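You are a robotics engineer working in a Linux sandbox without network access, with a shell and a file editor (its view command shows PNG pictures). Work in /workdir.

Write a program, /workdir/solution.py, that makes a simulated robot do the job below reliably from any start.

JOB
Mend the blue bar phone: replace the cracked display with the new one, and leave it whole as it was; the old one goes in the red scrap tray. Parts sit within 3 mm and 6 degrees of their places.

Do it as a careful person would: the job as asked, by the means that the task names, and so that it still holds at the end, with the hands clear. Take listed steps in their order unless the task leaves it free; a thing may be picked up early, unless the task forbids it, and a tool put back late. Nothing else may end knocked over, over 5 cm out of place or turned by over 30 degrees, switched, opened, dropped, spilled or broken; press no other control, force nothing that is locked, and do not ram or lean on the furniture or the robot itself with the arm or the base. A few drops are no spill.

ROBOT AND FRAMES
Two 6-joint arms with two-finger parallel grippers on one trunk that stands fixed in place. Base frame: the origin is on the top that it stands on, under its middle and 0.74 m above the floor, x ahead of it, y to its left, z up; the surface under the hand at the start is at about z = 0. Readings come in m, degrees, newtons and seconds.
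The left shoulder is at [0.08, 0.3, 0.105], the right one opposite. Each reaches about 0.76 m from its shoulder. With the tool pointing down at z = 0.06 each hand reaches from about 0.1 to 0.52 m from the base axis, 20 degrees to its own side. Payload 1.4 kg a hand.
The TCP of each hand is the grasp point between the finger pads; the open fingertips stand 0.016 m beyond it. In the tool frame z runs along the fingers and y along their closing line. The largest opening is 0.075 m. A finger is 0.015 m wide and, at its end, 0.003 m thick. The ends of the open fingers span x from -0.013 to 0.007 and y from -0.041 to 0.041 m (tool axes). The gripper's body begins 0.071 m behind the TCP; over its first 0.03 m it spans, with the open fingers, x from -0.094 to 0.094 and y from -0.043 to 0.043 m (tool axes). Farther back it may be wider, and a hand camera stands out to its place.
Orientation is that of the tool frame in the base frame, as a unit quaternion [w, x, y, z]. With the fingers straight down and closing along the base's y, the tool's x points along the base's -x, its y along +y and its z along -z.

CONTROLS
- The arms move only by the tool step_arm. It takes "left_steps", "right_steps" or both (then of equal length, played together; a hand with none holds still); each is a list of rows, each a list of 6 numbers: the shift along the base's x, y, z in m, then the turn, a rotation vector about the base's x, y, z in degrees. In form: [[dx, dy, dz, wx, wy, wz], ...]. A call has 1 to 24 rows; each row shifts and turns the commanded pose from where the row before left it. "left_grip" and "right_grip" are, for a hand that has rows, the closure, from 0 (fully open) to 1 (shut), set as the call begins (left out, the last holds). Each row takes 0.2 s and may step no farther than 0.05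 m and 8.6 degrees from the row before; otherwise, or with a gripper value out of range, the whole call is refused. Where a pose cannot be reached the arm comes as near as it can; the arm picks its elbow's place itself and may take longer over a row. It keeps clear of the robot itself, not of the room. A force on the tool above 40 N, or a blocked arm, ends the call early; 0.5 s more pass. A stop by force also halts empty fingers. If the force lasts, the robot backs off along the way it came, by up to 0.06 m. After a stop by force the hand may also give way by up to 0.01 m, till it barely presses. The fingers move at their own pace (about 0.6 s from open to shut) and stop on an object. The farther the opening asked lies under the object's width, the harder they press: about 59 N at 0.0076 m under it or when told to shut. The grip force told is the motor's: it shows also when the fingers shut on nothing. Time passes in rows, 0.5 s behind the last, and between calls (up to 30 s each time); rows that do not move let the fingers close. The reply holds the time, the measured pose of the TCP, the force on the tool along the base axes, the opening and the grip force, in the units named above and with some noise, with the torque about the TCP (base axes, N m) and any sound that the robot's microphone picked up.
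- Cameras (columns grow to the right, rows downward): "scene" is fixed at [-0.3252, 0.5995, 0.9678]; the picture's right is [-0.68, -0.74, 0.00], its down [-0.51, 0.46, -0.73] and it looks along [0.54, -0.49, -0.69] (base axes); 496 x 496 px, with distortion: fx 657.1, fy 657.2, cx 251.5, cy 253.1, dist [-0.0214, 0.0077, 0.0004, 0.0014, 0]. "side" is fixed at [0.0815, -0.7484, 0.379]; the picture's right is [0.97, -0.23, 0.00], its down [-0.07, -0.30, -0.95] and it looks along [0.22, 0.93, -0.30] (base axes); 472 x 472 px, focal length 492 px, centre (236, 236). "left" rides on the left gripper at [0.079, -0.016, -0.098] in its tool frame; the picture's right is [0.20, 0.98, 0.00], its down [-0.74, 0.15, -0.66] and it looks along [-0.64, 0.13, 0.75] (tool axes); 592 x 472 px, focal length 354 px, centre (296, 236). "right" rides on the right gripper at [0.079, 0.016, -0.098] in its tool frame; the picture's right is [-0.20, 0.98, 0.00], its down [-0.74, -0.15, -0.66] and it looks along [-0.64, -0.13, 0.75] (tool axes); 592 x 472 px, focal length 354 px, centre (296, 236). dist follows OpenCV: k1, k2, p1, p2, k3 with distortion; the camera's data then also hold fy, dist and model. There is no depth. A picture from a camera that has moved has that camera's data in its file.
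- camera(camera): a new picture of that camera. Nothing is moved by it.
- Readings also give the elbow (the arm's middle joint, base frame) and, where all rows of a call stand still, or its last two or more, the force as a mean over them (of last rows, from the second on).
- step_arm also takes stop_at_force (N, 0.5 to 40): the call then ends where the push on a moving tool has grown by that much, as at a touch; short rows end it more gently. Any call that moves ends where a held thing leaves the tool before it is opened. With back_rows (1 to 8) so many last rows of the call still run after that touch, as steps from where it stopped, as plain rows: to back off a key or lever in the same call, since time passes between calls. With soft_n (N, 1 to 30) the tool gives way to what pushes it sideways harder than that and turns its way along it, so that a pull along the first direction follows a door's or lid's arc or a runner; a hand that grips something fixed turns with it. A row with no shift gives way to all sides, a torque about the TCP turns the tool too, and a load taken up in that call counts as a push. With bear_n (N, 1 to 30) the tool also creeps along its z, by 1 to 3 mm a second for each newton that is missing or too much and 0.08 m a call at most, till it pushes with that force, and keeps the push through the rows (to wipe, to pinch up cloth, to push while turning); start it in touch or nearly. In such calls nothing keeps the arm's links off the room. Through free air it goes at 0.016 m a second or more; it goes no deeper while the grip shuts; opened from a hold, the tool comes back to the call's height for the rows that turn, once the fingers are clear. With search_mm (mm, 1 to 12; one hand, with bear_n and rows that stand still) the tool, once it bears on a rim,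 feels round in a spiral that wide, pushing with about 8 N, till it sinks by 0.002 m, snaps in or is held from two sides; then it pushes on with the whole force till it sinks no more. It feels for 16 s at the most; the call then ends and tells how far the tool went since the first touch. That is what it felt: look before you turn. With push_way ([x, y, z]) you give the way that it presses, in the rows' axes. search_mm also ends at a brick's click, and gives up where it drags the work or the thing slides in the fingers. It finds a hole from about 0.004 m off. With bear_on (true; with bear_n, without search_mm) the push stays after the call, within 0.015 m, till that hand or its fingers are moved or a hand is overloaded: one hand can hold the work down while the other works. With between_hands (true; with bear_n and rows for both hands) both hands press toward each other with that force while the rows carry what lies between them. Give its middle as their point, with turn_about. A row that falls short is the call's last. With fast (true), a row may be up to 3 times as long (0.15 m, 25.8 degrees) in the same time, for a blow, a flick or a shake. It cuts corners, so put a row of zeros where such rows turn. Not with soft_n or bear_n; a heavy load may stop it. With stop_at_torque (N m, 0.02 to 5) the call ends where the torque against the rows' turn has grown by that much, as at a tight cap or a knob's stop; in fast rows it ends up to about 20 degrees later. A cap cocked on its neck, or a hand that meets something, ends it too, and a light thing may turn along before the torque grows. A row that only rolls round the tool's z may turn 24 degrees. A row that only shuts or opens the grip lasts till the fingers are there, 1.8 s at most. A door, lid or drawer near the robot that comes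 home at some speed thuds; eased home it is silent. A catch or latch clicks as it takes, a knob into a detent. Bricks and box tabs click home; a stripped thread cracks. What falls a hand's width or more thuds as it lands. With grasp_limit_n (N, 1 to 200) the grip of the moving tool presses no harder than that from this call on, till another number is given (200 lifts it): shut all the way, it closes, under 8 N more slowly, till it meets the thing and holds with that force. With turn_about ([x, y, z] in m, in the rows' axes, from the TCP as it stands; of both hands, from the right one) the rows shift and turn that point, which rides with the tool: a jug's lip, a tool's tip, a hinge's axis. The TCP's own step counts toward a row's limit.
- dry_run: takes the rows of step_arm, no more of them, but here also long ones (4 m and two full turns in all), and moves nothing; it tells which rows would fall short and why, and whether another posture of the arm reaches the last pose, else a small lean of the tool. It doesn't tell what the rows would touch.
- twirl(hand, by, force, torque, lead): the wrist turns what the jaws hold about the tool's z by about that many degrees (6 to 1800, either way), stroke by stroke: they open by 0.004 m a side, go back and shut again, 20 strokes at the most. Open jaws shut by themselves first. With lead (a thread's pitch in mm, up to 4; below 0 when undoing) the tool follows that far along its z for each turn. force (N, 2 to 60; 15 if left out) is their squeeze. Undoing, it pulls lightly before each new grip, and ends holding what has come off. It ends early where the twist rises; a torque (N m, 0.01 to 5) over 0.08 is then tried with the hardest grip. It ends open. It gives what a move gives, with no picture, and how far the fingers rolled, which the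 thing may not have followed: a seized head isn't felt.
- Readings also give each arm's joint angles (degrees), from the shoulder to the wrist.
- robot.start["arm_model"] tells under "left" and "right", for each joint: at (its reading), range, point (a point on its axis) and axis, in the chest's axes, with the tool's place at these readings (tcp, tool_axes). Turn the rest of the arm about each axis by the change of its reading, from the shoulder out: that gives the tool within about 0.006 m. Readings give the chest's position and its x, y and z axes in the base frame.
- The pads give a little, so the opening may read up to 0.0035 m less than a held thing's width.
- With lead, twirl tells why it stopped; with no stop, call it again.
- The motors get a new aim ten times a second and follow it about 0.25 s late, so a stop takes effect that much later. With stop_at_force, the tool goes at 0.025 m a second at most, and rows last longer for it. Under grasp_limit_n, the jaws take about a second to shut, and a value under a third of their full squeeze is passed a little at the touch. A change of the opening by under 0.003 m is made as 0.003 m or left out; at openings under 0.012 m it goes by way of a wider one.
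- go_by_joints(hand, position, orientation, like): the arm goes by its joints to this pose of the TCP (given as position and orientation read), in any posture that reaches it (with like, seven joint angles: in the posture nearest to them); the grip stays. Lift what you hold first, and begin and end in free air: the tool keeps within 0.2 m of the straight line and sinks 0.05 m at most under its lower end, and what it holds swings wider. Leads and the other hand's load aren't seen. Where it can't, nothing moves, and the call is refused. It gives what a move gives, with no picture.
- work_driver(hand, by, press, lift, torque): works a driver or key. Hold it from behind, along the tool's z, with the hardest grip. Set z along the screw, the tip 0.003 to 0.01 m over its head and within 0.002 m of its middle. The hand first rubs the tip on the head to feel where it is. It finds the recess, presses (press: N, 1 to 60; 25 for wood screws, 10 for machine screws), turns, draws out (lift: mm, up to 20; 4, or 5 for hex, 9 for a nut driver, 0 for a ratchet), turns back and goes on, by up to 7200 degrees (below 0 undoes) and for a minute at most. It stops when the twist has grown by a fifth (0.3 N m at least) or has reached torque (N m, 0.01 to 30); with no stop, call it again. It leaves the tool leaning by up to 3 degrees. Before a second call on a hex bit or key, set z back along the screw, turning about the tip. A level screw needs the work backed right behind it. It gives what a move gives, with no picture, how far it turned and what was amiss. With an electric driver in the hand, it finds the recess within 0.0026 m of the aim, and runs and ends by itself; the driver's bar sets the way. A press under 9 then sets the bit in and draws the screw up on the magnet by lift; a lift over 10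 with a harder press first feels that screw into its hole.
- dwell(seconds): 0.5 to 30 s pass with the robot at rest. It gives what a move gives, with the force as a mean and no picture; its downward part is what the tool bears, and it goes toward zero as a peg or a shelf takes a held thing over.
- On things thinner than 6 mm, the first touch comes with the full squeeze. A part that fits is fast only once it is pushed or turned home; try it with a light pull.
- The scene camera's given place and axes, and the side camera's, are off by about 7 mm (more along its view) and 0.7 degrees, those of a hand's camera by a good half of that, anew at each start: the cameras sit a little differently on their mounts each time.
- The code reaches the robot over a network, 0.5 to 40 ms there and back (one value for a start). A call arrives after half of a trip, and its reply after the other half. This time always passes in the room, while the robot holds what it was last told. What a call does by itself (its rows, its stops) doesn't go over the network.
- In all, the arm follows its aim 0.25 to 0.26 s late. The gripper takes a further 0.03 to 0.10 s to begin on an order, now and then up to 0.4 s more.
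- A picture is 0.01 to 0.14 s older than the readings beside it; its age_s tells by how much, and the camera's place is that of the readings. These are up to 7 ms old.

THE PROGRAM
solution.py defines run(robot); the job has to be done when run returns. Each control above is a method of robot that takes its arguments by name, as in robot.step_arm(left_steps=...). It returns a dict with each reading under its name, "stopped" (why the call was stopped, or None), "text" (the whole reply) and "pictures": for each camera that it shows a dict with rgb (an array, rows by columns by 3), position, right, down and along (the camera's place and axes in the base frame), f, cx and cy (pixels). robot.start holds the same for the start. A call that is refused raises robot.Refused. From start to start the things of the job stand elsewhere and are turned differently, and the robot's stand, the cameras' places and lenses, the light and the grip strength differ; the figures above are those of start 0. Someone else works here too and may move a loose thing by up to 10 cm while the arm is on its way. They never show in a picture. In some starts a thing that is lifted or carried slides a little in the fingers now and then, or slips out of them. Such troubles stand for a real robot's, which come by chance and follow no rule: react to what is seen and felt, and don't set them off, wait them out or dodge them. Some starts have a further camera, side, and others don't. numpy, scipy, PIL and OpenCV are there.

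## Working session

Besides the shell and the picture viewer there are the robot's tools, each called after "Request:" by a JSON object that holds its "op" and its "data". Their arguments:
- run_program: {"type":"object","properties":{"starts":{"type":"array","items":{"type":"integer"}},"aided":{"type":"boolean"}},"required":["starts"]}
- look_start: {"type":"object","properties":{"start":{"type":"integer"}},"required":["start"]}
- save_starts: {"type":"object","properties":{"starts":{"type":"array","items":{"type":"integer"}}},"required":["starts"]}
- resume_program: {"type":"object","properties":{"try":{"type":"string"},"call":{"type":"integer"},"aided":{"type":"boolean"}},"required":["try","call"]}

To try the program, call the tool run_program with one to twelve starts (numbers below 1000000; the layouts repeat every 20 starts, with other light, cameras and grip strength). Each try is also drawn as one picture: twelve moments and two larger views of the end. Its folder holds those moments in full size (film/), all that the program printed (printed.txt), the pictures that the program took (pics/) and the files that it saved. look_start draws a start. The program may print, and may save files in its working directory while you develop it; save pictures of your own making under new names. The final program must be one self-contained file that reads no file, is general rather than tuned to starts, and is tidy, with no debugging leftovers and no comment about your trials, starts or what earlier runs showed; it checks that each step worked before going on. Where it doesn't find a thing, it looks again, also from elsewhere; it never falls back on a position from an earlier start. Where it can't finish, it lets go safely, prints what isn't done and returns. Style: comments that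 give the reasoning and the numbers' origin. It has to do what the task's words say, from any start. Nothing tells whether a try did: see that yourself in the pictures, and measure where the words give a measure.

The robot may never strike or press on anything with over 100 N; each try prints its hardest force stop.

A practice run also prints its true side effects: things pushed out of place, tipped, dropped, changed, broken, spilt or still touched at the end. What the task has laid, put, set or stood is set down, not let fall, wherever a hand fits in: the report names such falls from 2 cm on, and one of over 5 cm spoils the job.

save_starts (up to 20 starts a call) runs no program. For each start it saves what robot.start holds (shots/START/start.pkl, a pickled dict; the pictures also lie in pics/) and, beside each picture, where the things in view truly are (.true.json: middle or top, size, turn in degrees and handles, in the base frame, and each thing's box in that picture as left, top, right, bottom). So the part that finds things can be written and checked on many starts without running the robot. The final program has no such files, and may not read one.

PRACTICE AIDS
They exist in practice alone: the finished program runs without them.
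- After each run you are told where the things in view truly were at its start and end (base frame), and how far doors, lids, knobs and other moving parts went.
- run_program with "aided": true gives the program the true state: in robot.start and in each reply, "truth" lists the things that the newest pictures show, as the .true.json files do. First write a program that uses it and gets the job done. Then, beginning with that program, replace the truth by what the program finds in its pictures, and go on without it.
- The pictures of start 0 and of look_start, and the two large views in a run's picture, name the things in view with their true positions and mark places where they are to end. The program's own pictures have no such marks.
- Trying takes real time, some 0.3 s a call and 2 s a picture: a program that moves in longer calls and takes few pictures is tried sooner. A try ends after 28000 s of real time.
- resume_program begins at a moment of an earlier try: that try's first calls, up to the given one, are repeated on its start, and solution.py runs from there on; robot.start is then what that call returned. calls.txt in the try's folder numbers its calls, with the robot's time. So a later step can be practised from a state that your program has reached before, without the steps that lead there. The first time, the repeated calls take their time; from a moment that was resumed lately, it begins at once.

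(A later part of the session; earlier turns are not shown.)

```bash
cd /workdir/dev/src; cat e_bench.py
```

```text
# ---------------------------------------------------------------- where the things are

SURE, LIKELY = .95, .65                     # shares of a thing's edges that have to be found

# Hand poses (x, y, z, yaw, pitch; mirrored for the right hand) from which the cameras cover all that the arms reach.
# They keep close to the robot, because nothing is known yet of what stands farther out.
TOURS = [[(190, 400, 145, 100, 0), (210, 380, 205, 45, -20), (240, 220, 175, 30, -10), (240, 120, 175, -10, -10),
          (240, 160, 205, -75, -20), (210, 130, 145, -135, 0), (210, 300, 145, -75, -10)],
         [(210, 380, 175, 60, -10), (240, 380, 205, 30, -20), (240, 300, 175, 60, -20), (180, 160, 145, 0, 0),
          (240, 220, 205, -45, -20), (240, 100, 205, -75, -20), (240, 300, 145, -75, -10)]]
PARKED = (190, 400, 145, 35, 0)
LANE = 215                  # at this x the gripper, which spans 103 mm all round, is clear of trunk and leaflets
ELBOW_ROOM = 195            # nearer to its own foot, a low hand meets the arm with its camera (by dry_run)
CRUISE = 90                 # an empty hand travels with its fingertips well above all that lies on the table
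ROBOT = [(disc(0, 0, 104), 0, 88), (disc(0, 0, 44), 88, 999)] + [(disc(60, y, 90), 0, 150) for y in (-300, 300)]
MAP = np.array([250, 50, 0]), 300, 3        # middle, cells and cell size of the map of the table

Sighting = namedtuple('Sighting', 'score seen true freedom picture')


class Thing:
    """Something on the bench. It rides on its base: the table, another thing, or the arm that holds it."""

    def __init__(self, name, model, turns=(0,)):
        self.name, self.model, self.turns = name, model, turns      # turns at which it could be mistaken
        self.base, self.local, self.freedom, self.lost = None, pose(), LEVEL, True

    @property
    def pose(self):
        return self.base.pose @ self.local if self.base else self.local

    @property
    def stack(self):
        """This thing, the one that it rides on, and so on."""
        return [self] + getattr(self.base, 'stack', [])

    @property
    def anchor(self):
        """What to look for in order to know where this thing is: the lowest one that it is seated on."""
        return self.base.anchor if self.freedom is FIXED and self.base.base else self

    def put(self, base, T, freedom):
        self.base, self.local, self.freedom, self.lost = base, inv(base.pose) @ T, freedom, False


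class Part(Thing):
    """A part of the phone.

    home, seat: what it belongs on, and its pose there; hover: from this height over the seat it may meet something;
    fit: how far aside and above the seat its corners may seem to be when it is in; snaps: whether it is pressed home;
    pinch: the point between the fingertips when it is held; force: of that grip.
    """

    def __init__(self, name, model, turns, home, seat, hover, fit, snaps, pinch, force):
        super().__init__(name, model, turns)
        self.home, self.seat, self.hover, self.fit, self.snaps = home, seat, hover, np.array(fit), snaps
        # Once let go it may slide against its rim, which with the error of a picture makes up to 1.3 mm.
        self.play = np.maximum(self.fit + [.25, 1], 1.3)
        self.pinch, self.force, self.best_pinch = np.array(pinch, float), force, pinch[2]

    @property
    def target(self):
        return self.home.pose @ self.seat

    def misfit(self, T):
        """How far aside, and how far above or below, its corners at T are from their places in the seat."""
        corners = np.array([(x, y, 0) for x in (-.5, .5) for y in (-.5, .5)]) * [*self.model.box[2:4], 0]
        miss = abs(apply(inv(self.target) @ T, corners) - corners)
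        return np.array([miss[:, :2].max(), miss[:, 2].max()])

    def retry(self, rise):
        """After a miss, aim the next grip a little higher or lower, but not ever farther."""
        self.pinch[2] = np.clip(self.pinch[2] + rise, self.best_pinch - 1, self.best_pinch + 1)

    def footprint(self, margin):
        """Points that fill its underside and a margin round it."""
        x, y, length, width, radius = self.model.box
        return patch((x, y, length + 2 * margin, width + 2 * margin, radius + margin), 0, 3)

    def width(self, grasp):
        """Its width between the fingers, with the tool at the pose grasp in its own frame."""
        return self.model.box[2 + int(abs(grasp[1, 1]) > .7)]


class Bench:
    """The arms and the things, and how the things are found."""

    def __init__(self, robot):
        self.robot, self.arms = robot, [Arm(robot, 'right'), Arm(robot, 'left')]
        self.out = set(self.arms)                           # the arms that are not parked
        self.table, self.phone, self.tray = Thing('table', None), Thing('phone', HOLDER, (0, 180)), Thing('tray', TRAY)
        self.table.lost = False
        # The fingertips have to stay above the rims of the seats, and above the housing under frame and cover. The
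        # frame is held at its centre of mass, where the closing fingers jolt its loose pieces the least.
        self.old, self.new = (Part(name, model, (0, 90, 180, 270), self.phone, pose(24, 0, 16.3), 2, (.9, 1.8), False,
                                   (0, 0, 3), 22)
                              for name, model in (('cracked display', CRACKED), ('new display', WHOLE)))
        self.frame = Part('frame', FRAME, (0, 180), self.phone, pose(z=16.3), 6, (2, 3.5), True, (-8, 0, 2.3), 45)
        self.cover = Part('cover', COVER, (0, 180), self.phone, pose(z=16.1), 7, (2, 3.5), True, (0, 0, 4.5), 45)
        self.pieces = [Part(name, model, (0,), self.frame, pose(x, 0, 6.5), 1.5, (.55, 2.5), False, (0, 0, 2.5), 15)
                       for name, model, x in (('keypad', KEYPAD, -36), ('call key strip', CALL_KEYS, -6),
                                              ('earpiece', EARPIECE, 52.1))]
        self.parts = [self.old, self.new, self.frame, self.cover, *self.pieces]
        self.things = [self.phone, self.tray, *self.parts]
        for part in self.parts:
            if part is not self.new:
                part.put(part.home, part.target, FIXED)
        # Until a picture shows it bare, the table counts as cluttered.
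        self.clutter, self.evidence = np.full((2, MAP[1], MAP[1]), 1e-3)

    @property
    def held(self):
        return next((part for part in self.parts if part.base in self.arms), None)

    def others(self, thing):
        """The models and poses of the things whose places are known, but for this one and what rides on it."""
        return [(other.model, other.pose) for other in self.things
                if thing not in other.stack and not any(below.lost for below in other.stack)]

    def gap(self, points, thing=None):
        """How near these points come, sideways, to the robot and to the things but this one."""
        gaps = []
        for solids, T in [(ROBOT, pose())] + [(model.solids, T) for model, T in self.others(thing)]:
            local = apply(inv(T), points)
            gaps += [outside_solid(solid, local)[local[:, 2] < solid[2]].min(initial=99) for solid in solids]
        return min(gaps)

    def headroom(self, points, thing):
        """How high these points are above the table and the things but this one."""
        heights = [points[:, 2].min()]
        for model, T in self.others(thing):
            local = apply(inv(T), points)
            heights += [local[outside_solid(solid, local) < 0, 2].min(initial=999) - solid[2] for solid in model.solids]
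        return min(heights)

    # ------------------------------------------------------------ seeing

    def edges(self, picture, thing, T, doubtful=True):
        """The edges that the picture should show of a thing at T and of the parts on it, with or without those that
        are not known to be in their seats."""
        parts, screens = [], self.others(thing)
        for rider in (other for other in self.things if thing in other.stack):
            local = inv(thing.pose) @ rider.pose
            screens.append((rider.model, T @ local))
            if doubtful or all(link.freedom is FIXED for link in rider.stack[:rider.stack.index(thing)]):
                parts.append((rider.model, local))
        return picture.in_view(parts, T, screens)

    def sighting(self, picture, thing, guess, freedom, start=None):
        """Fit a thing to a picture from a guess at its pose.

        Where it is seen differs from the guess partly because the thing is elsewhere, and partly because the camera
        is. The difference is shared out between them by their covariances, as in a Kalman filter.
        """
        R, lever = guess[:3, :3].T, guess[:3, 3] - picture.camera[:3, 3]
        J = np.block([[R, R @ np.radians(np.cross(np.eye(3), lever)).T], [0 * R, R]])
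        own = np.diag(thing.model.leeway(freedom) ** 2)
        spread = own + (freedom is not HELD) * (J * picture.doubt ** 2) @ J.T
        start = guess if start is None else start
        least = min(len(thing.model.points) / 3.5, 150)     # a glimpse of one side proves nothing
        seen, score = picture.fit(self.edges(picture, thing, start), guess, spread, start, least=least)
        if score > .4:                                      # other edges may be in view from where the fit has got to
            seen, score = picture.fit(self.edges(picture, thing, seen, False), guess, spread, seen, (4, 3, 2, 2), least)
            score *= picture.bears_out(thing.model, seen, self.others(thing))
        step = offset(seen, guess)
        pull = np.linalg.solve(spread, step)
        if thing.freedom is ASKEW and thing.turns[1:] and abs(offset(seen, thing.pose)[5]) > 90:
            score -= .1                                     # a short fall hardly turns a thing round
        return Sighting(score - max(0, step @ pull - 6) / 200, seen, guess @ twist(own @ pull), freedom, picture)

    def anywhere(self, picture, thing, middle, radius):
        """Sightings of what looks like a thing, turned any way, within radius of middle. The phone is told by its
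        cover. What has fallen is sought at the heights of tray, holder and phone as well."""
        model, rise = (COVER, self.cover.seat[2, 3]) if thing is self.phone else (thing.model, 0)
        for z, freedom in [(0, LEVEL)] + [(z, ASKEW) for z in (5, 13, 21) if thing.freedom is ASKEW]:
            start = pose(*middle[:2], z + rise, bearing(thing.pose[:3, 0]))
            for T in picture.likely_poses(model.face, model.tint, start, radius, 180 if thing.turns[1:] else 90):
                yield max((self.sighting(picture, thing, at_height(T, z) @ pose(yaw=turn), freedom)
                           for turn in thing.turns), key=lambda sighting: sighting.score)

    def nearby(self, picture, thing, radius):
        """Sightings of a thing: where it should be, then as far off as the hand may err or a held part slide."""
        T, freedom = thing.pose, thing.freedom
        yield self.sighting(picture, thing, T, freedom)
        edges = self.edges(picture, thing, T)
        depth = min(5, 1.5 * thing.model.leeway(freedom)[2] + picture.doubt[2] * (freedom is not HELD))
        starts = [pose(z=z) @ T for z in (0, -depth, depth)]
        for guesses in zip(*(picture.likely_poses(edges, thing.model.tint, start, 40, 12) for start in starts)):
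            for guess in guesses:
                yield self.sighting(picture, thing, guess, freedom)
        if radius:
            yield from self.anywhere(picture, thing, T[:3, 3], radius)

    def see(self, picture, thing, radius=0):
        """Find a thing in a picture just taken, and correct its pose and the hand's. True if it is there.

        With a radius it may also have been moved by that much.
        """
        def best_of(sightings, best=None):
            merit = lambda sighting: sighting.score - .05 * (sighting.freedom is ASKEW)
            while not (best and best.score > SURE) and (sighting := next(sightings, None)):
                best = max(best or sighting, sighting, key=merit)
            return best

        first = best_of(self.nearby(picture, thing, radius))
        # A fit can catch on an edge beside the right one; small kicks along and about each axis free it.
        kicks = np.kron([[1], [-1]], np.diag([2, 2, 3, 4, 4, 3]))
        best = best_of((self.sighting(picture, thing, first.true, first.freedom, first.seen @ twist(kick))
                        for kick in kicks), first)
        if best.score < LIKELY:
            return False
        if thing.freedom is not FIXED:
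            level = at_height(best.true, thing.pose[2, 3] * (thing.freedom is LEVEL))
            thing.put(thing.base, level if best.freedom is LEVEL else best.true, best.freedom)
        correction, arm = thing.pose @ inv(best.seen), picture.arm
        arm.error, picture.camera = minus(correction @ arm.pose, arm.read), correction @ picture.camera
        if thing is self.phone or thing is self.frame:      # these are landmarks for what lies on or beside them
            picture.doubt = picture.doubt / 10
        return True

    def note(self, picture):
        """Enter into the map where a picture shows edges on the table; a near view outweighs the far ones."""
        points, pixels, slopes = picture.from_above(*MAP)
        edges = np.clip((norm(slopes, axis=(0, 3)) - .06) / .1, 0, 1)
        weight = picture.shows(pixels) * (300 / norm(points - picture.camera[:3, 3], axis=2)) ** 4 / picture.doubt[0]
        self.clutter += weight * edges
        self.evidence += weight

    # ------------------------------------------------------------ getting about

    def reaches(self, arm, *goals):
        """Whether the robot itself finds that the tool can get to these poses, which lie close together. An arm that
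        has yet to be parked does not count as in the way."""
        stops = self.way(arm, at_height(arm.pose, CRUISE), at_height(goals[0], CRUISE))
        stops = [arm.eased(T) for T in stops[::len(stops) // 12 + 1]] + list(goals)
        verdict = self.robot.dry_run(**arm.rows([plus(T, -arm.error) for T in stops])[0])['text']
        return 'fall short' not in verdict or 'other arm' in verdict and bool(self.out - {arm})

    def travel(self, arm, goal):
        """Go to a tool pose, or with a part in the hand to a place above it, with the other arm parked."""
        for other in self.out - {arm}:
            self.park(other)
        self.out.add(arm)
        self.route(arm, goal)

    def route(self, arm, goal):
        if arm.squeeze > 8 and not self.held:               # a step broke off with the fingers shut, maybe on something
            arm.grip(arm.width + 10)
        for _ in range(3):
            if self.held:
                stops = self.skim(arm, self.held, self.way(arm, arm.pose, goal))
            else:
                stops = self.way(arm, *(at_height(T, max(CRUISE, T[2, 3])) for T in (arm.pose, goal)))
            stops = [arm.eased(T) for T in stops] + [goal] * (not self.held)
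            arm.move(*stops, pace=10 if self.held is self.frame else 25)    # its pieces lie loose
            if arm.strayed > 6:     # more than friction explains: the robot cuts steps by a little without a word
                arm.command = arm.read.copy()
            if norm(minus(arm.pose, stops[-1])) < 10:
                return
            # It has come up against a limit or against itself; toward the middle of its reach it is free again.
            arm.move(pose(z=8) @ arm.drawn_in(arm.pose, np.clip(apart(arm.pose, arm.foot) - 280, -25, 25)))
        raise Mishap(f'the {arm.side} arm fell short')

    @staticmethod
    def way(arm, start, goal):
        """Stops from start to goal. What is tall stands at the back of the table, so the hand draws back before it
        goes sideways or turns."""
        def in_lane(T, x):
            x = max(x, arm.foot[0, 3] + np.sqrt(max(0, ELBOW_ROOM ** 2 - (T[1, 3] - arm.foot[1, 3]) ** 2)))
            X = pose(x - T[0, 3]) @ T
            return plus(X, [0, 0, 0, 0, 0, arm.heading(X)[0] - arm.heading(T)[0]])      # with the wrist as it was

        turn = abs(sum(arm.heading(start)) - sum(arm.heading(goal)))
        if apart(start, goal) < 70 and turn < 35:
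            return [start, goal]
        far = abs(start[1, 3] - goal[1, 3]) > 130 or turn > 35
        x = LANE if far else max(LANE, min(start[0, 3], goal[0, 3]))
        first, last = in_lane(start, x), in_lane(goal, x)
        return [start, first, *(in_lane(T, x) for T in arm.line(first, last, 50)), goal]

    def skim(self, arm, part, stops):
        """The same way, but just high enough for the part to pass over everything, so that it comes to no harm
        should it slip. The hand errs by 3 mm where it last took its bearings, and the more the farther it goes."""
        way = stops[:1] + [T for A, B in zip(stops, stops[1:]) for T in arm.line(A, B, 25)]
        points = apply(part.local, part.footprint(20))
        unseen = max(thing.model.top * thing.lost for thing in self.things)     # what is lost may be anywhere
        heights = np.array([T[2, 3] - min(self.headroom(P, part), P[:, 2].min() - unseen) + 6 + apart(T, way[0]) / 35
                            for T in way for P in [apply(T, points)]])
        along = np.cumsum([0] + [apart(A, B) for A, B in zip(way, way[1:])])
        return [at_height(T, max(heights - abs(along - s))) for T, s in zip(way, along)]       # slopes of 1 in 1

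    @staticmethod
    def stance(arm, x, y, z, yaw, pitch):
        return pose(x, arm.sign * y, z, arm.sign * yaw, pitch) @ DOWN

    def park(self, arm):
        self.route(arm, self.stance(arm, *PARKED))
        self.out.discard(arm)

    # ------------------------------------------------------------ searching

    def tour(self, views):
        """Pictures of the whole table, from both hands and from the fixed camera."""
        pictures = []
        for arm in self.arms:
            if arm in self.out:
                self.park(arm)
        for arm in self.arms:
            arm.grip(WIDE)
            arm.error, own = np.zeros(6), []
            self.out.add(arm)
            for view in views:
                arm.move(self.stance(arm, *view))
                own.append(arm.photo())
            if not arm.calibrated:
                arm.calibrate(own)
            self.park(arm)
            pictures += own
        scene = self.robot.camera(camera='scene')['pictures']['scene']
        return pictures + [Picture(scene, camera_pose(scene))]

    def overviews(self, T, steep=False):
        """Arms and tool poses from which to see a place, from different sides, the easiest first.

        A steep view is near, and has the place at the edge of the picture where the camera looks almost straight down.
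        """
        options = []
        backs = (-36,) if steep else (40, 80, 120, 160, 200)
        for arm, yaw, back in itertools.product(self.arms, range(-180, 180, 20), backs):
            view = pose(*T[:2, 3], T[2, 3] + 48 if steep else 135, yaw) @ pose(-back) @ DOWN
            beyond = apply(view, BODY)[:, 0].max() - T[0, 3]            # toward the leaflets
            if (steep or view[0, 3] < max(240, T[0, 3] - 140)) and apart(view, arm.foot) > 150:
                cost = beyond / 40 if steep else abs(back - 110) / 60
                options.append((cost + arm.strain(view) + .3 * (arm not in self.out), arm, yaw, view))
        used = []
        for _, arm, yaw, view in sorted(options, key=lambda option: option[0]):
            if all(abs(wrap(yaw - other)) > 30 for other in used) and self.gap(apply(view, BODY)) > 20 \
                    and arm.slack(view) > 3 and self.reaches(arm, view):
                used.append(yaw)
                yield arm, view

    def pictures_of(self, T, count, steep=False):
        """Go and take pictures of a place, from up to so many sides."""
        for arm, view in itertools.islice(self.overviews(T, steep), count):
            self.travel(arm, view)
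            if arm.width < WIDE - 3:
                arm.grip(WIDE)
            yield arm.photo()

    def spot(self, picture, thing, radius):
        """Like see, but with the hand's bearings taken first from the landmark near by, if there is one. A fallen
        thing may hide much of that, so both are looked at again once it is known what hides what."""
        for reach in (radius, 0)[:1 + (thing.freedom is ASKEW)]:
            for landmark in (self.phone, self.frame):
                known = landmark.freedom is not ASKEW and not landmark.lost and thing not in landmark.stack
                if known and apart(thing.pose, landmark.pose) < 90 and self.see(picture, landmark):
                    break
            if not self.see(picture, thing, reach):
                return False
            if thing.freedom is ASKEW:
                self.bed(thing, picture.camera[:3, 3])
        return True

    def bed(self, part, eye):
        """Make use of what a part may lie on. A small one lies where the line of sight comes down on something, give
        or take the rims on the frame, which are 1 mm high. With nothing under it, a part lies level on the table."""
        if part.model.small:
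            T = levelled(part.pose) if norm(minus(part.pose, levelled(part.pose))) < 6 else part.pose
            ray, points = (T[:3, 3] - eye) / (eye[2] - T[2, 3]), part.footprint(-1)
            poses = (pose(*ray * drop) @ T for drop in itertools.count(-6, .15))
            part.put(part.base, next(X for X in poses if self.headroom(apply(X, points), part) < .5), ASKEW)
        if self.headroom(apply(at_height(part.pose, 99), part.footprint(2)), part) > 96:
            part.put(self.table, at_height(levelled(part.pose), 0), LEVEL)

    def inspect(self, thing, T, radius, views):
        """Look for a thing near T, from up to so many sides. True if it is found."""
        thing.local = T
        for picture in self.pictures_of(T, views):
            if self.spot(picture, thing, radius):
                self.note(picture)
                return True
        return False

    def identify(self, pictures, thing):
        """Take the place on which the most pictures agree, and make sure by a closer look.

        The leaflet shows the parts as well, but it stands upright, so its pictures seem to lie elsewhere in each view.
        """
        found = []
        for picture in pictures:
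            ahead = picture.camera[:3, 3] + 230 * unit(picture.camera[:3, 2] * [1, 1, 0])
            found += self.anywhere(picture, thing, *((ahead, 250) if picture.arm else (MAP[0], 450)))
        found = [sighting for sighting in found if sighting.score > .5]
        for _ in range(3):
            if not found:
                return
            groups = [[other for other in found if apart(one.true, other.true) < 35] for one in found]
            group = max(groups, key=lambda group: sum((sighting.score - .5) ** 2 for sighting in group))
            found = [sighting for sighting in found if not any(sighting is member for member in group)]
            best = max(group, key=lambda sighting: sighting.score)
            steps = [minus(sighting.true, best.true) for sighting in group]
            thing.put(self.table, plus(best.true, np.mean([s for s in steps if abs(s[5]) < 20], 0)), best.freedom)
            if thing is self.phone:
                thing.freedom = FIXED                       # from now on everything is reckoned from it
            if self.inspect(thing, thing.pose, 0 if thing is self.phone else 45, 2):
                return
            thing.freedom, thing.lost = LEVEL, True

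    def search(self, *things):
        """Search the whole table, and if need be again from other places."""
        pictures = []
        for views in TOURS:
            pictures += self.tour(views)
            for thing in things:
                if thing.lost:
                    self.identify(pictures, thing)
            missing = ([thing.name for thing in things if thing.lost]
                       + [arm.side + ' fingers' for arm in self.arms if not arm.calibrated])
            if not missing:
                return pictures
        raise Failure('could not make out the ' + ' or the '.join(missing))
```

```bash
cd /workdir/dev/src; cat f_job.py
```

```text
# ---------------------------------------------------------------- the job

ROOM = 10                   # the fingers open this much wider than the part
PUSH = 5                    # a piece that is no farther from its seat still overlaps it, and can be pushed home
LIGHT_GRIP = 15             # they meet it with this force, so that it is not jolted more than need be


@dataclass(eq=False)
class Hold:
    """A way to hold a part: the tool's pose in the part's frame, and how much room to leave for the hand's error."""
    cost: float
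    arm: Arm
    grasp: np.ndarray
    spare: float = 7


@dataclass(eq=False)
class Place:
    """A pose that a part may have, and what it then rests on."""
    cost: float
    support: Thing
    pose: np.ndarray


class Job(Bench):
    """Moves the parts, one step at a time; after each step the next is chosen from where the parts then are."""

    def __init__(self, robot):
        super().__init__(robot)
        self.setbacks = []          # arms and tool poses at which something has gone wrong
        self.falls = []             # where parts have slipped from the fingers
        self.blocked = []           # where a part could not be set down

    # ------------------------------------------------------------ planning

    def bare_places(self, part, yaws):
        """Places on the table where a part can be laid, the best first.

        The frame has the first choice: with its loose pieces it should go the shortest way, and turn the least.
        """
        middle, cells, cell = MAP
        points = grid(middle, cells, cell)
        taken = self.clutter / self.evidence
        boxes = [(solid[0], pose()) for solid in ROBOT] + [(model.box, T) for model, T in self.others(part)]
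        boxes += [(SHELL, T) for T in self.blocked]
        if part is self.cover and self.frame.base is self.phone:
            boxes += [(STEEL, place.pose) for place in self.goals(self.frame, self.table)[:1]]
        for box, T in boxes:
            taken[outside(box, apply(inv(T), points)) < 3] = 100
        # No farther out than the phone, where the arms reach well and the leaflets are not in the way.
        way, care = points - self.phone.pose[:3, 3], 3 if part is self.frame else 1
        detour = care * norm(way, axis=2) / 150 + np.maximum(190 - points[..., 0], 0) / 40 + 100 * (way[..., 0] > 12)
        places = []
        for yaw in yaws:
            around = outside(part.model.box, apply(pose(yaw=-yaw), grid(np.zeros(3), 61, cell))) < 14   # for fingers
            cost = cv2.filter2D(taken, -1, around / around.sum()) * 30 + detour
            best = (cost == cv2.erode(cost, np.ones((13, 13)))) & (cost < 12)
            turn = care * abs(wrap(yaw - bearing(part.pose[:3, 0])))
            places += [Place(c + turn / 90, self.table, pose(*p, yaw)) for c, p in zip(cost[best], points[best])]
        return sorted(places, key=lambda place: place.cost)[:150]

    def goals(self, part, destination):
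        """The places that the part may have at its destination."""
        if destination is part.home:
            return [Place(0, destination, part.target)]
        if destination is self.table:
            return self.bare_places(part, bearing(part.pose[:3, 0]) + np.arange(0, 360, 30))
        inside = (pose(x, y, 4, yaw) for x in (0, -12, 12, -22, 22) for y in (0, -10, 10) for yaw in range(0, 360, 30))
        return [Place(abs(T[0, 3]) / 20 + abs(T[1, 3]) / 10, destination, destination.pose @ T) for T in inside
                if outside(BIN_IN, apply(T, part.footprint(0))).max() < -3]     # on the tray's floor, 4 mm thick

    def holds(self, part, askew):
        """The ways to hold a part. Leaning the tool adds reach. What lies askew may have room for the fingers only
        higher up or toward one end."""
        holds, end = [], part.model.box[2] / 5
        shifts = [(0, 0)] + [(x, z) for x in (0, -end, end) for z in (0, 1.2)][1:] * askew
        for arm, turn, lean, (x, z) in itertools.product(self.arms, range(0, 360, 90), (0, -10, 10, -20, 20), shifts):
            corner = 5 * np.sin(np.radians(abs(lean)))      # the fingertip is 10 mm wide, so a corner dips
            grasp = pose(x, 0, z + corner) @ pose(*part.pinch, turn, lean) @ DOWN @ pose(z=-TIP)
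            if part.width(grasp) + ROOM < WIDE and not (x and turn % 180):
                holds.append(Hold((lean / 10) ** 2 + abs(x) / end + z, arm, grasp))
        return holds

    def toll(self, hold, place):
        """The cost of having a part at this place with this hold; infinite if that is plainly out of reach."""
        arm, tool = hold.arm, place.pose @ hold.grasp
        if abs(arm.heading(tool)[1]) > 135 or not 120 < apart(tool, arm.foot) < 550:
            return np.inf
        setbacks = sum(arm is other and apart(tool, X) < 15 and norm(minus(tool, X)) < 15 for other, X in self.setbacks)
        return hold.cost / 2 + place.cost + arm.strain(tool) + 2 * setbacks

    def possible(self, part, hold, place):
        """Whether fingers and gripper have room there, and the arm reaches it."""
        arm, tool, spare = hold.arm, place.pose @ hold.grasp, hold.spare
        tips = apply(tool, np.concatenate(arm.fingers(FINGER_SOLID, part.width(hold.grasp) + ROOM)))
        tips[:, 2] += 2.5 * (part.freedom is ASKEW or part.freedom is HELD)     # they may be stopped a little short
        return (tips[:, 2].min() > 0 and self.gap(tips, part) > spare / 2
                and self.gap(apply(tool, BODY), part) > spare
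                and min(arm.slack(tool), arm.slack(pose(z=30) @ tool)) > 1 + spare / 2
                and self.reaches(arm, *(pose(*shift) @ tool for shift in spare * np.r_[np.eye(2), -np.eye(2)])))

    def plan(self, part, destination):
        """How to hold a part and where to take it: to its destination, or if no hold serves well at both ends, to
        a place on the table where it can be taken afresh, by either hand."""
        toll, possible = functools.cache(self.toll), functools.cache(functools.partial(self.possible, part))

        def cheapest(routes):
            """Those routes, lists of (hold, place), that can be taken, by their cost. Checks are made when needed."""
            priced = sorted(((sum(toll(*stop) for stop in route), route) for route in routes), key=lambda r: r[0])
            return ((cost, route) for cost, route in priced if cost < np.inf and all(possible(*s) for s in route))

        goals, here = self.goals(part, destination), Place(0, part.base, part.pose)
        if part is self.held:
            legs = lambda place, hold=Hold(0, part.base, inv(part.local), 0): [[(hold, place)]]
        else:
            holds = self.holds(part, part.freedom is ASKEW)
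            legs = lambda place: [[(hold, here), (hold, place)] for hold in holds]
        best = list(itertools.islice(cheapest(leg for goal in goals for leg in legs(goal)), 1))
        if destination is not self.table and not (best and best[0][0] < 6):
            ends = [route[0] for hold in self.holds(part, False)
                    for _, route in itertools.islice(cheapest([(hold, goal)] for goal in goals), 1)]
            ends = sorted(ends, key=lambda end: toll(*end))[:8]
            stops = [Place(1 + place.cost / 4, self.table, place.pose) for place in self.goals(part, self.table)]
            best += itertools.islice(cheapest(leg + [(end[0], stop), end]
                                              for stop in stops for leg in legs(stop) for end in ends), 1)
        if not best:
            raise Failure(f'the hands cannot bring the {part.name} to the {destination.name}')
        return next(stop for stop in min(best, key=lambda option: option[0])[1] if stop[1] is not here)

    def pushing_hold(self, piece):
        """If a piece lies partly in its seat: a hold whose fingers close the way that it has to go, or None."""
        x, y, z, _, _, yaw = abs(offset(piece.pose, piece.target))
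        if max(x, y, 2 * z, yaw / 4) > PUSH:
            return None
        seat = Place(0, piece.home, piece.target)
        holds = [hold for hold in self.holds(piece, False) if (abs(hold.grasp[0, 1]) > .7) == (x > max(y, .7))]
        return next((hold for hold in sorted(holds, key=lambda hold: self.toll(hold, seat))
                     if self.toll(hold, seat) < 6 and self.possible(piece, hold, seat)), None)

    # ------------------------------------------------------------ handling

    def lookout(self, arm, tool):
        """Above and short of a tool pose, from where the camera sees the place whole."""
        return arm.eased(arm.drawn_in(tool, np.clip(apart(tool, arm.foot) - 170, 0, 30)) @ pose(z=-55))

    def lose(self, thing):
        thing.put(self.table, thing.pose, thing.freedom)
        thing.lost = True

    def must(self, seen, thing):
        if not seen:
            if thing.freedom is LEVEL or thing.freedom is ASKEW:
                self.lose(thing)
            raise Mishap(f'the {thing.name} is not where it was')

    def must_see(self, picture, *things):
        for thing in things:
            self.must(self.see(picture, thing), thing)

    def shake(self, T):
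        """Something has fallen or jammed at T, so what lies open and loose in its seat near by has to be checked."""
        for part in self.parts:
            lid = self.cover if part in self.pieces else self.frame
            if part.base is part.home and not part.snaps and lid.base is not self.phone and apart(part.pose, T) < 130:
                part.freedom = ASKEW

    @staticmethod
    def steer(arm, goal, look, tolerance, tries):
        """Bring the tool to the pose goal(), which each look() renews. At every nudge it sticks and slips by about a
        millimetre, so a close tolerance takes several tries. Returns what the fingertips miss."""
        for _ in range(tries):
            arm.settle(goal(), .75 * tolerance[1], .65 * tolerance[2])
            arm.relax()
            look()
            miss = abs(offset(arm.pose @ pose(z=TIP), goal() @ pose(z=TIP)))
            if (miss < tolerance).all():
                break
        return miss

    def pinch(self, arm, part, grasp, in_seat=False):
        """Steer the fingers round a part, or round its seat, and close them lightly."""
        def look(radius=0):
            self.must(self.spot(arm.photo(), part.anchor, radius * (part.anchor is part)), part.anchor)

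        def goal(rise=0):
            return (part.target if in_seat else part.pose) @ pose(z=rise) @ grasp

        planned, width = part.pose, part.width(grasp)
        opening = width + ROOM + 1.5 * PUSH * in_seat
        self.travel(arm, self.lookout(arm, goal()))
        arm.grip(opening + 4)
        look(130)
        if norm(minus(part.pose, planned)) > 25:
            raise Mishap(f'the {part.name} has moved')
        arm.move(goal(part.model.top + 6), pace=12)
        arm.grip(opening)
        look()
        arm.move(goal(1), pace=6)
        tolerance, tries = ((2, .45, .8, 2, 2, 1.2), 12) if in_seat else ((2, 1.5, .7, 2, 2, 2), 4)
        if (self.steer(arm, goal, look, tolerance, tries) > [6, 4.5, 2.8, 6, 6, 6]).any():
            raise Mishap(f'the fingers cannot get round the {part.name}')
        arm.grip(0, LIGHT_GRIP)
        if abs(arm.width - width + .5) > 1.8:               # the pads give a little
            part.retry(.5 if arm.width > width else -.5)    # they met the rim, or passed over the part
            arm.grip(opening)
            raise Mishap(f'the fingers missed the {part.name}')

    def pick(self, arm, part, grasp):
        """Grip a part and draw it up."""
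        self.pinch(arm, part, grasp)
        arm.grip(0, part.force)
        arm.load, start = arm.width, arm.read
        part.put(arm, part.pose, HELD)
        # A part that is snapped in lets go at 7 to 15 N, and the arm gives about 1.5 mm for each newton.
        arm.lift(11, 4)
        while minus(arm.read, start)[2] < 6:
            if arm.lag < -50:
                arm.relax()
                self.release(arm, part)
                raise Mishap(f'the {part.name} does not come off')
            arm.lift(5, 3)
        self.must_see(arm.photo(), part)

    def push_home(self, arm, piece, grasp):
        """Fingers that close right over the middle of the seat take the piece there, and it drops off its rim."""
        self.pinch(arm, piece, grasp, in_seat=True)
        self.setbacks.append((arm, arm.pose))               # should it not have, another way is tried next
        self.release(arm, piece)
        piece.put(piece.home, piece.target, ASKEW)

    def release(self, arm, part):
        """Let go, and draw back for a look."""
        part.put(self.table, part.pose, ASKEW)
        arm.grip(arm.width + 9)
        arm.lift(part.model.top + 10, 6)
        arm.move(self.lookout(arm, pose(z=-part.model.top - 10) @ arm.pose))
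        return arm.photo()

    def lay(self, arm, part, support, goal):
        """Set a part down on the table or in the tray."""
        place = inv(support.pose) @ goal
        self.travel(arm, goal @ inv(part.local))
        picture = arm.photo()
        self.see(picture, part)
        if support is self.tray:
            self.must(self.see(picture, support, 130), support)
            if apart(support.pose @ place, goal) > 25 or abs(minus(support.pose @ place, goal)[5]) > 15:
                raise Mishap('the tray has moved')
            goal = support.pose @ place
        arm.move(pose(z=6) @ goal @ inv(part.local), pace=6)
        arm.touch_down(goal @ inv(part.local), 2)
        if part.pose[2, 3] > goal[2, 3] + 10:
            self.blocked.append(goal)
            raise Mishap(f'something is in the way of the {part.name}')
        arm.ease_off()
        picture = self.release(arm, part)
        if support is self.tray:
            self.must_see(picture, support)
        part.put(self.table, at_height(levelled(part.pose), goal[2, 3]), LEVEL)
        self.must_see(picture, part)

    def insert(self, arm, part):
        """Put a part into its seat. Most have half a millimetre of play and nothing that guides them in."""
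        def look():
            self.must_see(arm.photo(), part.home.anchor, part)

        def goal(rise=0, aside=0):
            return part.target @ pose(0, aside, rise) @ inv(part.local)

        self.travel(arm, goal())
        look()
        arm.move(goal(part.hover + 4), pace=6)
        look()
        if part in self.pieces:     # rubbing on the rim would twist it in the fingers, so it is let go just above that
            arm.move(goal(part.hover + 1), pace=6)
            if self.steer(arm, lambda: goal(part.hover), look, (.5, .5, 1, 3, 3, 1.2), 20)[:3].max() > 3:
                raise Mishap(f'the {part.name} does not go in')
        else:
            self.land(arm, part, goal, look)
        picture = self.release(arm, part)
        part.put(part.home, part.pose, ASKEW)
        if part.snaps:
            self.judge(picture, part)
        if part is self.frame:      # on its way a piece may have hopped onto its rim, and the cover would hide that
            for piece in (piece for piece in self.pieces if piece.base is part):
                piece.freedom = ASKEW
                self.confirm(picture, piece)

    def land(self, arm, part, goal, look):
        """Friction bends each descent. So the part is set down lightly, and lifted and aimed afresh until it is seen
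        to be in. Only then is it pressed, if it has to snap."""
        for aside in (0, 0, 0, -.4, .4, 0, -.7, .7, -1, 1):
            arm.sounds = ''
            arm.settle(goal(part.hover + 4, aside), .6, 1.5)
            arm.touch_down(goal(0, aside), 1.3)
            look()
            if (part.misfit(part.pose) < part.fit).all():
                break
            arm.move(goal(part.hover + 5), pace=6)
        else:
            raise Mishap(f'the {part.name} does not go in')
        while part.snaps and 'snap' not in arm.sounds:
            if arm.force[2] > 33 or arm.lag > 55:
                arm.relax()
                self.shake(part.pose)
                raise Mishap(f'the {part.name} does not snap in')
            arm.lift(-4, 2)
        arm.ease_off()

    def confirm(self, picture, part):
        """Take a part as seated, if it is plainly seen to lie flat in its seat."""
        flat = self.sighting(picture, part, part.target, LEVEL)
        if flat.score > .78 and (part.misfit(flat.true) < part.play).all():
            part.put(part.home, part.target, FIXED)
        return part.freedom is FIXED

    def judge(self, picture, part):
        """Decide whether a part sits in its seat or lies loose. False if the picture does not show."""
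        if not self.see(picture, part.home.anchor):
            return False
        if not self.confirm(picture, part):
            if not self.spot(picture, part, 0):
                return False
            seated = (part.misfit(part.pose) < part.play).all()
            part.put(*((part.home, part.target, FIXED) if seated else (self.table, part.pose, part.freedom)))
        return True

    def check(self, part):
        """Judge a part from above; from the side, lying on the rim is hard to tell from lying a little aside."""
        pictures = itertools.chain(self.pictures_of(part.pose, 2, steep=True), self.pictures_of(part.pose, 2))
        self.must(any(self.judge(picture, part) for picture in pictures), part)

    # ------------------------------------------------------------ the order of things

    def to_do(self):
        """The parts that are not yet where they next belong, each with that place."""
        def pending(*steps):
            return [(part, place) for part, place in steps
                    if part.base is not place or part.lost or part.freedom is ASKEW]

        def urgency(piece):         # first those that have yet to be looked at, then those whose seats are free
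            return piece.base is self.frame or piece.lost, self.headroom(apply(piece.target, piece.footprint(0)), piece)

        if not self.old.lost and self.old.base is self.table:
            inside = apply(inv(self.tray.pose), self.old.pose[:3, 3])
            if outside(BIN_IN, inside) < -17 and inside[2] < 9:
                self.old.put(self.tray, self.old.pose, FIXED)
        displays = pending((self.old, self.tray), (self.new, self.phone))
        pieces = pending(*((piece, self.frame) for piece in sorted(self.pieces, key=urgency, reverse=True)))
        opening = pending((self.cover, self.table)) if displays or pieces else []
        if displays or pieces and self.frame.base is not self.phone:
            opening += pending((self.frame, self.table))
        return opening + pieces + displays + pending((self.frame, self.phone), (self.cover, self.phone))

    def find(self, thing):
        """Look where it was last, then where something has fallen, then everywhere."""
        places = [thing.pose] + [T for T in self.falls[::-1] if 50 < apart(T, thing.pose) < 200][:1]
        if not any(self.inspect(thing, T, 140, 3) for T in places):
            self.search(thing)

    def advance(self, part, destination):
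        """One step toward having the part at its destination: find it, check it, pick it up, or put it down."""
        held = self.held
        if held and held.base.emptied:                      # it has slipped out, and lies somewhere below
            held.base.load = 0
            held.put(self.table, at_height(held.pose, 0), ASKEW)
            self.falls.append(held.pose)
            self.shake(held.pose)
            return self.lose(held)
        if held and (held is not part or destination.lost):
            part, destination = held, self.table
        for thing in (part, destination):
            if thing.lost:
                return self.find(thing)
        if part.base is part.home and part.freedom is ASKEW:
            return self.check(part)
        push = not held and destination is self.frame and self.pushing_hold(part)
        hold, place = (push, None) if push else self.plan(part, destination)
        arm, tool = hold.arm, (place.pose if held else part.pose) @ hold.grasp
        try:
            if push:
                self.push_home(arm, part, hold.grasp)
            elif not held:
                self.pick(arm, part, hold.grasp)
            elif place.support is part.home:
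                self.insert(arm, part)
            else:
                self.lay(arm, part, place.support, place.pose)
        except Mishap:
            if not arm.emptied:                             # a slip is chance; anything else may happen again
                self.setbacks.append((arm, tool))
            raise

    def mend(self):
        for picture in self.search(self.phone, self.new, self.tray):
            self.note(picture)
        for _ in range(90):                                 # thirteen steps do it if nothing goes wrong
            steps = self.to_do()
            if not steps:
                return
            try:
                self.advance(*steps[0])
            except Mishap as mishap:
                print('again:', mishap)
        raise Failure('too many steps went wrong')

    def set_down(self, anywhere):
        """Lay what is still held on a bare place, or anywhere: straight down from where it is."""
        if self.held and anywhere:
            self.held.base.touch_down(at_height(self.held.base.pose, TIP), 3)
            self.held.base.ease_off()
            self.release(self.held.base, self.held)
        elif self.held:
            self.advance(self.held, self.table)

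    def withdraw(self):
        """Empty the hands and park them, as far as that can be done."""
        for step, argument in [(self.set_down, False), (self.set_down, True)] + [(self.park, arm) for arm in self.out]:
            try:
                step(argument)
            except (Failure, Mishap, self.robot.Refused) as trouble:
                print('while withdrawing:', trouble)


def run(robot):
    job = Job(robot)
    try:
        job.mend()
        print('done')
    except (Failure, Mishap, robot.Refused) as trouble:
        print('stopped:', trouble)
        print('not done:', ', '.join(f'{part.name} to {place.name}' for part, place in job.to_do()))
    finally:
        job.withdraw()
```

```bash
cd /workdir/dev/src; cat z_debug.py; cat ../build.sh ../rim.sh ../ed.py ../show.py
```

```text
# ---- debug layer (never part of the final file)
import pickle, time, traceback
np.set_printoptions(suppress=True, linewidth=200, precision=1)
_L = open('log.txt', 'w'); _P = open('pics.pkl', 'wb'); _S = dict(n=0, calls=0, truth={}, clock=0, job=None, fits=[])
def log(*a): print('%4d %5.0f' % (_S['calls'], _S['clock']), *a, file=_L, flush=True)
def v(x, d=1): return '[' + ' '.join('%.*f' % (d, a) for a in x) + ']'
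def tp(T): return '(%.0f %.0f %.1f y%.0f t%.1f)' % (*T[:3, 3], wrap(bearing(T[:3, 1]) - 90), np.degrees(np.arccos(min(1, abs(T[2, 2])))))
_NAMES = {'phone': 'rear housing', 'tray': 'red scrap tray', 'cover': 'blue front cover', 'frame': 'steel inner frame', 'keypad': 'number keypad'}
_DROP = {}
_RIM = [('ear', 0, 2.5), ('ear', 2, 3), ('call', 0, 2.5), ('key', -2.5, 1), ('ear', 0, 0)]
_RIM_ON = 'phone'
_OUT = []

def _tr(thing):
    t = _S['truth'].get(_NAMES.get(thing.name, thing.name))
    return '' if not t else 'true(%.0f %.0f %.0f y%.0f t%.0f)' % (t['centre'][0] * 1e3, t['centre'][1] * 1e3, t['foot_top_z'][0] * 1e3, wrap(t['yaw'] + 90), t['tilt'])
class _Robot:
    def __init__(s, r): s.r = r; s.start = r.start; s.Refused = r.Refused
    def __getattr__(s, k):
        def f(**kw):
            _S['calls'] += 1
            if k == 'step_arm' and _S.get('drop') is not None:
                key = [a for a in kw if a.endswith('_steps')][0]; side = key[:-6]; rows = kw[key]; n = int(_S['drop']); _S['drop'] -= len(rows)
                if n < len(rows):
                    _S['drop'] = None; log('   INJECT drop at row', n, 'of', len(rows))
                    r = s.r.step_arm(**{key: rows[:n] or [[0] * 6]})
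                    s.r.step_arm(**{key: [[0] * 6], side + '_grip': max(0, 1 - (r[side + '_grip_width'] * 1000 + 4) / 75)})
                    r = dict(s.r.step_arm(**{key: rows[n:n + 1] + [[0] * 6] * 4, side + '_grip': 1})); r['stopped'] = 'injected: the held thing left the tool'; _S['calls'] += 2
                    return r
            r = getattr(s.r, k)(**kw); _S['clock'] = r.get('clock', _S['clock'])
            for t in r.get('truth') or []:
                if 'centre' in t: _S['truth'][t['name']] = t
            odd = [l[:160] for l in r['text'].splitlines() if l.startswith('heard') or 'short by' in l]
            if odd or r.get('stopped'): log('   !!', r.get('stopped'), odd[:2])
            if k == 'camera': _S['n'] += 1; _S['data'] = r['pictures'][kw['camera']]
            return r
        return f
def _state():
    return {t.name: (t.pose, getattr(t.base, 'name', getattr(t.base, 'side', None)), t.freedom, t.lost) for t in _S['job'].things}
_pi = Picture.__init__
def _init(s, data, camera, arm=None):
    _pi(s, data, camera, arm); s.n = _S['n']
    if data is _S.get('data'):
        d = dict(n=s.n, pic=dict(data, rgb=cv2.imencode('.png', data['rgb'])[1]), state=_state(), truth=dict(_S['truth']), side='scene')
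        if arm: d.update(side=arm.side, read=arm.read.copy(), error=arm.error.copy(), mount=arm.mount.copy(), width=arm.width)
        pickle.dump(d, _P); _P.flush()
Picture.__init__ = _init
_sg = Bench.sighting
def _sighting(s, *a):
    r = _sg(s, *a); _S['fits'].append(r); return r
Bench.sighting = _sighting
_see = Bench.see
def _seen(s, picture, thing, *a, **k):
    _S['fits'] = []; e = picture.arm.error.copy(); ok = _see(s, picture, thing, *a, **k); F = _S['fits']
    b = max(F, key=lambda f: f.score); alt = max([f.score for f in F if norm(minus(f.seen, b.seen)) > 3] + [0])
    log('   #%d see %s %s %.2f/%.2f/%d' % (picture.n, thing.name[:7], 'ok' if ok else 'NO', b.score, alt, len(F)),
        *(('in hand', v(offset(thing.local, DOWN))) if thing.freedom is HELD else (tp(thing.pose), 'derr', v(picture.arm.error - e), _tr(thing))))
    return ok
Bench.see = _seen
def _wrap(cls, name, after=None):
    f = getattr(cls, name); static = isinstance(cls.__dict__[name], staticmethod)
    def d(x): return tp(x) if isinstance(x, np.ndarray) and x.shape == (4, 4) else getattr(x, 'name', getattr(x, 'side', '%.1f' % x if isinstance(x, (int, float)) else ''))
    def g(*a, **k):
        if not after: log(name, *map(d, a))
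        r = f(*a, **k)
        if after: log('  ', name, after(r, *a))
        return r
    setattr(cls, name, staticmethod(g) if static else g)
for _n in ('pick', 'lay', 'insert', 'push_home'): _wrap(Job, _n)
_wrap(Job, 'steer', lambda r, *a: v(r))
_ph = Job.pushing_hold
Job.pushing_hold = lambda s, p: None if hasattr(p, '_seat') else _ph(s, p)
for _n in ('inspect', 'tour', 'identify', 'park'): _wrap(Bench, _n)
_wrap(Job, 'plan', lambda r, *a: '%s grasp%s -> %s %s' % (r[0].arm.side, tp(r[0].grasp), r[1].support.name, tp(r[1].pose)))
_wrap(Job, 'judge', lambda r, j, p, part: '%s %s %s' % (part.name, part.base.name, _rel(part)))
_wrap(Job, 'check')
_wrap(Bench, 'route', lambda r, j, arm, T: 'strayed %.1f %s' % (arm.strayed, v(minus(arm.read, arm.command))))
_wrap(Bench, 'reaches', lambda r, j, arm, T, *a: '%s %s %s' % (r, arm.side, tp(T)))
def _rel(part):
    a, b = (_S['truth'].get(_NAMES.get(t.name, t.name)) for t in (part, part.home))
    if not (a and b): return ''
    A, B = (pose(*np.multiply(t['centre'], 1e3), t['yaw'] + 90) for t in (a, b))
    return 'TRUE rel %s tilt %s z %s' % (v((offset(A, B) - np.r_[part.seat[:2, 3], 0, 0, 0, 0])[[0, 1, 5]]), a['tilt'], a['foot_top_z'])
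_mf = Part.misfit
def _misfit(s, T):
    r = _mf(s, T); log('   misfit', s.name[:7], v(r, 2), v(offset(T, s.target), 2), _rel(s)); return r
Part.misfit = _misfit
_wrap(Job, 'confirm', lambda r, j, p, part: '#%d %s %s score %.2f' % (p.n, part.name, r, _S['fits'][-1].score))
_sk = Bench.skim
def _skim(s, arm, part, stops):
    r = _sk(s, arm, part, stops); c = _S.setdefault('carries', {}); c[part.name] = c.get(part.name, 0) + 1
    log('   skim', v([(T @ part.local)[2, 3] for T in r], 0))
    if c[part.name] in _DROP.get(part.name, ()): _S['drop'] = 1 + _S['rng'].uniform(.2, .9) * sum(len(arm.line(A, B, 10 if part is s.frame else 25)) for A, B in zip(r, r[1:]))
    return r
Bench.skim = _skim
_wrap(Arm, 'touch_down', lambda r, arm, T, *a: 'lag %.1f f %s miss %s' % (arm.lag, v(arm.force), v(minus(arm.pose, T))))
_wrap(Arm, 'grip', lambda r, arm, *a: '%s -> %.1f at %s' % (v(a), arm.width, tp(arm.pose)))
_wrap(Arm, 'settle', lambda r, arm, T, *a: v(minus(arm.pose, T)))
_wrap(Arm, 'nudge', lambda r, arm, T, *a: v(minus(arm.pose, T)) + ' cmd ' + v(minus(arm.command, arm.read)))
_wrap(Arm, 'relax', lambda r, arm: tp(arm.pose))
_wrap(Arm, 'calibrate', lambda r, arm, *a: '%s %s' % (arm.calibrated, v(arm.mount[:3, 3])))
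_td = Job.to_do
def _todo(s):
    if _RIM and s.frame.base is getattr(s, _RIM_ON) and s.cover.base is s.table and s.frame.freedom is not ASKEW and s.frame.freedom is not HELD:
        name, dx, dy = _RIM[0]; p = next(p for p in s.pieces if p.name.startswith(name)); g = _S['rng']; sg = lambda: g.choice([-1, 1])
        if not hasattr(p, '_seat'):
            if all(q.freedom is FIXED for q in s.pieces):
                log('RIM state', *[q.name[:3] + _rel(q)[8:-17] for q in s.pieces])
                if not (dx or dy): raise Failure('end of test')
                p._seat = p.seat; p.put(s.table, p.pose, ASKEW); p.seat = p.seat @ pose(dx * (sg() if name == 'ear' else 1), dy * sg(), .5, g.uniform(-3, 3)); log('RIM', p.name, v(offset(p.seat, p._seat)))
        elif p.base is s.frame:
            p.seat = p._seat; del p._seat; _RIM.pop(0); log('RIM done')
    r = _td(s)
    if s.frame.base is s.table and s.frame.freedom is LEVEL:
        for p in s.pieces:
            if p.name in _OUT:
                if p.base is s.table: _OUT.remove(p.name)
                else: return [(p, s.table)] + r
    return r
Job.to_do = _todo
_ji = Job.__init__
def _jinit(s, robot): _ji(s, robot); _S['job'] = s; _S['rng'] = np.random.default_rng(int(robot.start['pictures']['left']['rgb'].sum()))
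Job.__init__ = _jinit
_mi = Mishap.__init__
def _minit(s, *a): _mi(s, *a); log('MISHAP', *a)
Mishap.__init__ = _minit
_run = run
_print = print; _said = []
def print(*a, **k):
    if 'file' in k or a[0] != 'again:': return _print(*a, **k)
    m = str(a[1])[:70]
    if m not in _said: _said.append(m); _print('again:', m)
def run(robot):
    t = time.time()
    try: _run(_Robot(robot))
    except Exception: log(traceback.format_exc()); print(traceback.format_exc()[-600:])
    print('calls %d pics %d clock %.0f cpu %.0f real %.0f' % (_S['calls'], _S['n'], _S['clock'], time.process_time(), time.time() - t))
    j = _S['job']; np.save('map.npy', j.clutter / j.evidence); _L.close(); _P.close()
#!/bin/sh
cd /workdir/dev/src
cat a_geom.py b_models.py c_vision.py d_arm.py e_bench.py f_job.py > /workdir/solution.py
[ "$1" = debug ] && cat z_debug.py >> /workdir/solution.py
python3 -m py_compile /workdir/solution.py && wc -l /workdir/solution.py
#!/bin/sh
# summary of piece experiments
for d in "$@"; do echo "== $d"; sed -n '/RIM state/,$p' /workdir/runs/$d/log.txt | grep 'RIM\|MISHAP\|judge\|steer\|^ *[0-9]* *[0-9]* \(pick\|lay\|insert\|push_home\)' | sed 's/ z \[.*//; s/TRUE rel//; s/call key strip/strip/' | cut -c1-5,11-110 | awk '{$1=$1};1' ; done
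def sub(f,*pairs):
    p='/workdir/dev/src/'+f; s=open(p).read()
    for a,b in zip(pairs[::2],pairs[1::2]):
        assert s.count(a)==1,(s.count(a),a); s=s.replace(a,b)
    open(p,'w').write(s)
def span(f,a,b,new):
    p='/workdir/dev/src/'+f; s=open(p).read(); i=s.index(a); k=s.index(b,i) if b else len(s)
    open(p,'w').write(s[:i]+new+s[k:])
# show.py cols size run:n:thing[:radius] ...   (size 0: whole picture)
exec(open('/workdir/dev/lib.py').read())
ims=[];L=[];C={}; size=int(sys.argv[2])
for a in sys.argv[3:]:
    run,n,*rest=a.split(':'); run=run.replace('s','_start'); D=C.setdefault(run,None) or load(run); C[run]=D
    if not rest: ims.append(cv2.imdecode(D[int(n)]['pic']['rgb'],1)); L.append(a); continue
    name={'old':'cracked display','new':'new display','strip':'call key strip'}.get(rest[0],rest[0])
    j,p,t,X,ok,sc=replay(D[int(n)],name,int(rest[1]) if rest[1:] else 0); e=edges_of(j,p,t,X)
    ims.append(draw(p,[(e,X)],3) if size>0 else draw(p,[(e,X)],1,(0,0,592,472))); L.append('%s %.2f n%d'%(a,sc,len(e)))
mont(ims,int(sys.argv[1]),size=abs(size) or None,labels=L)
```

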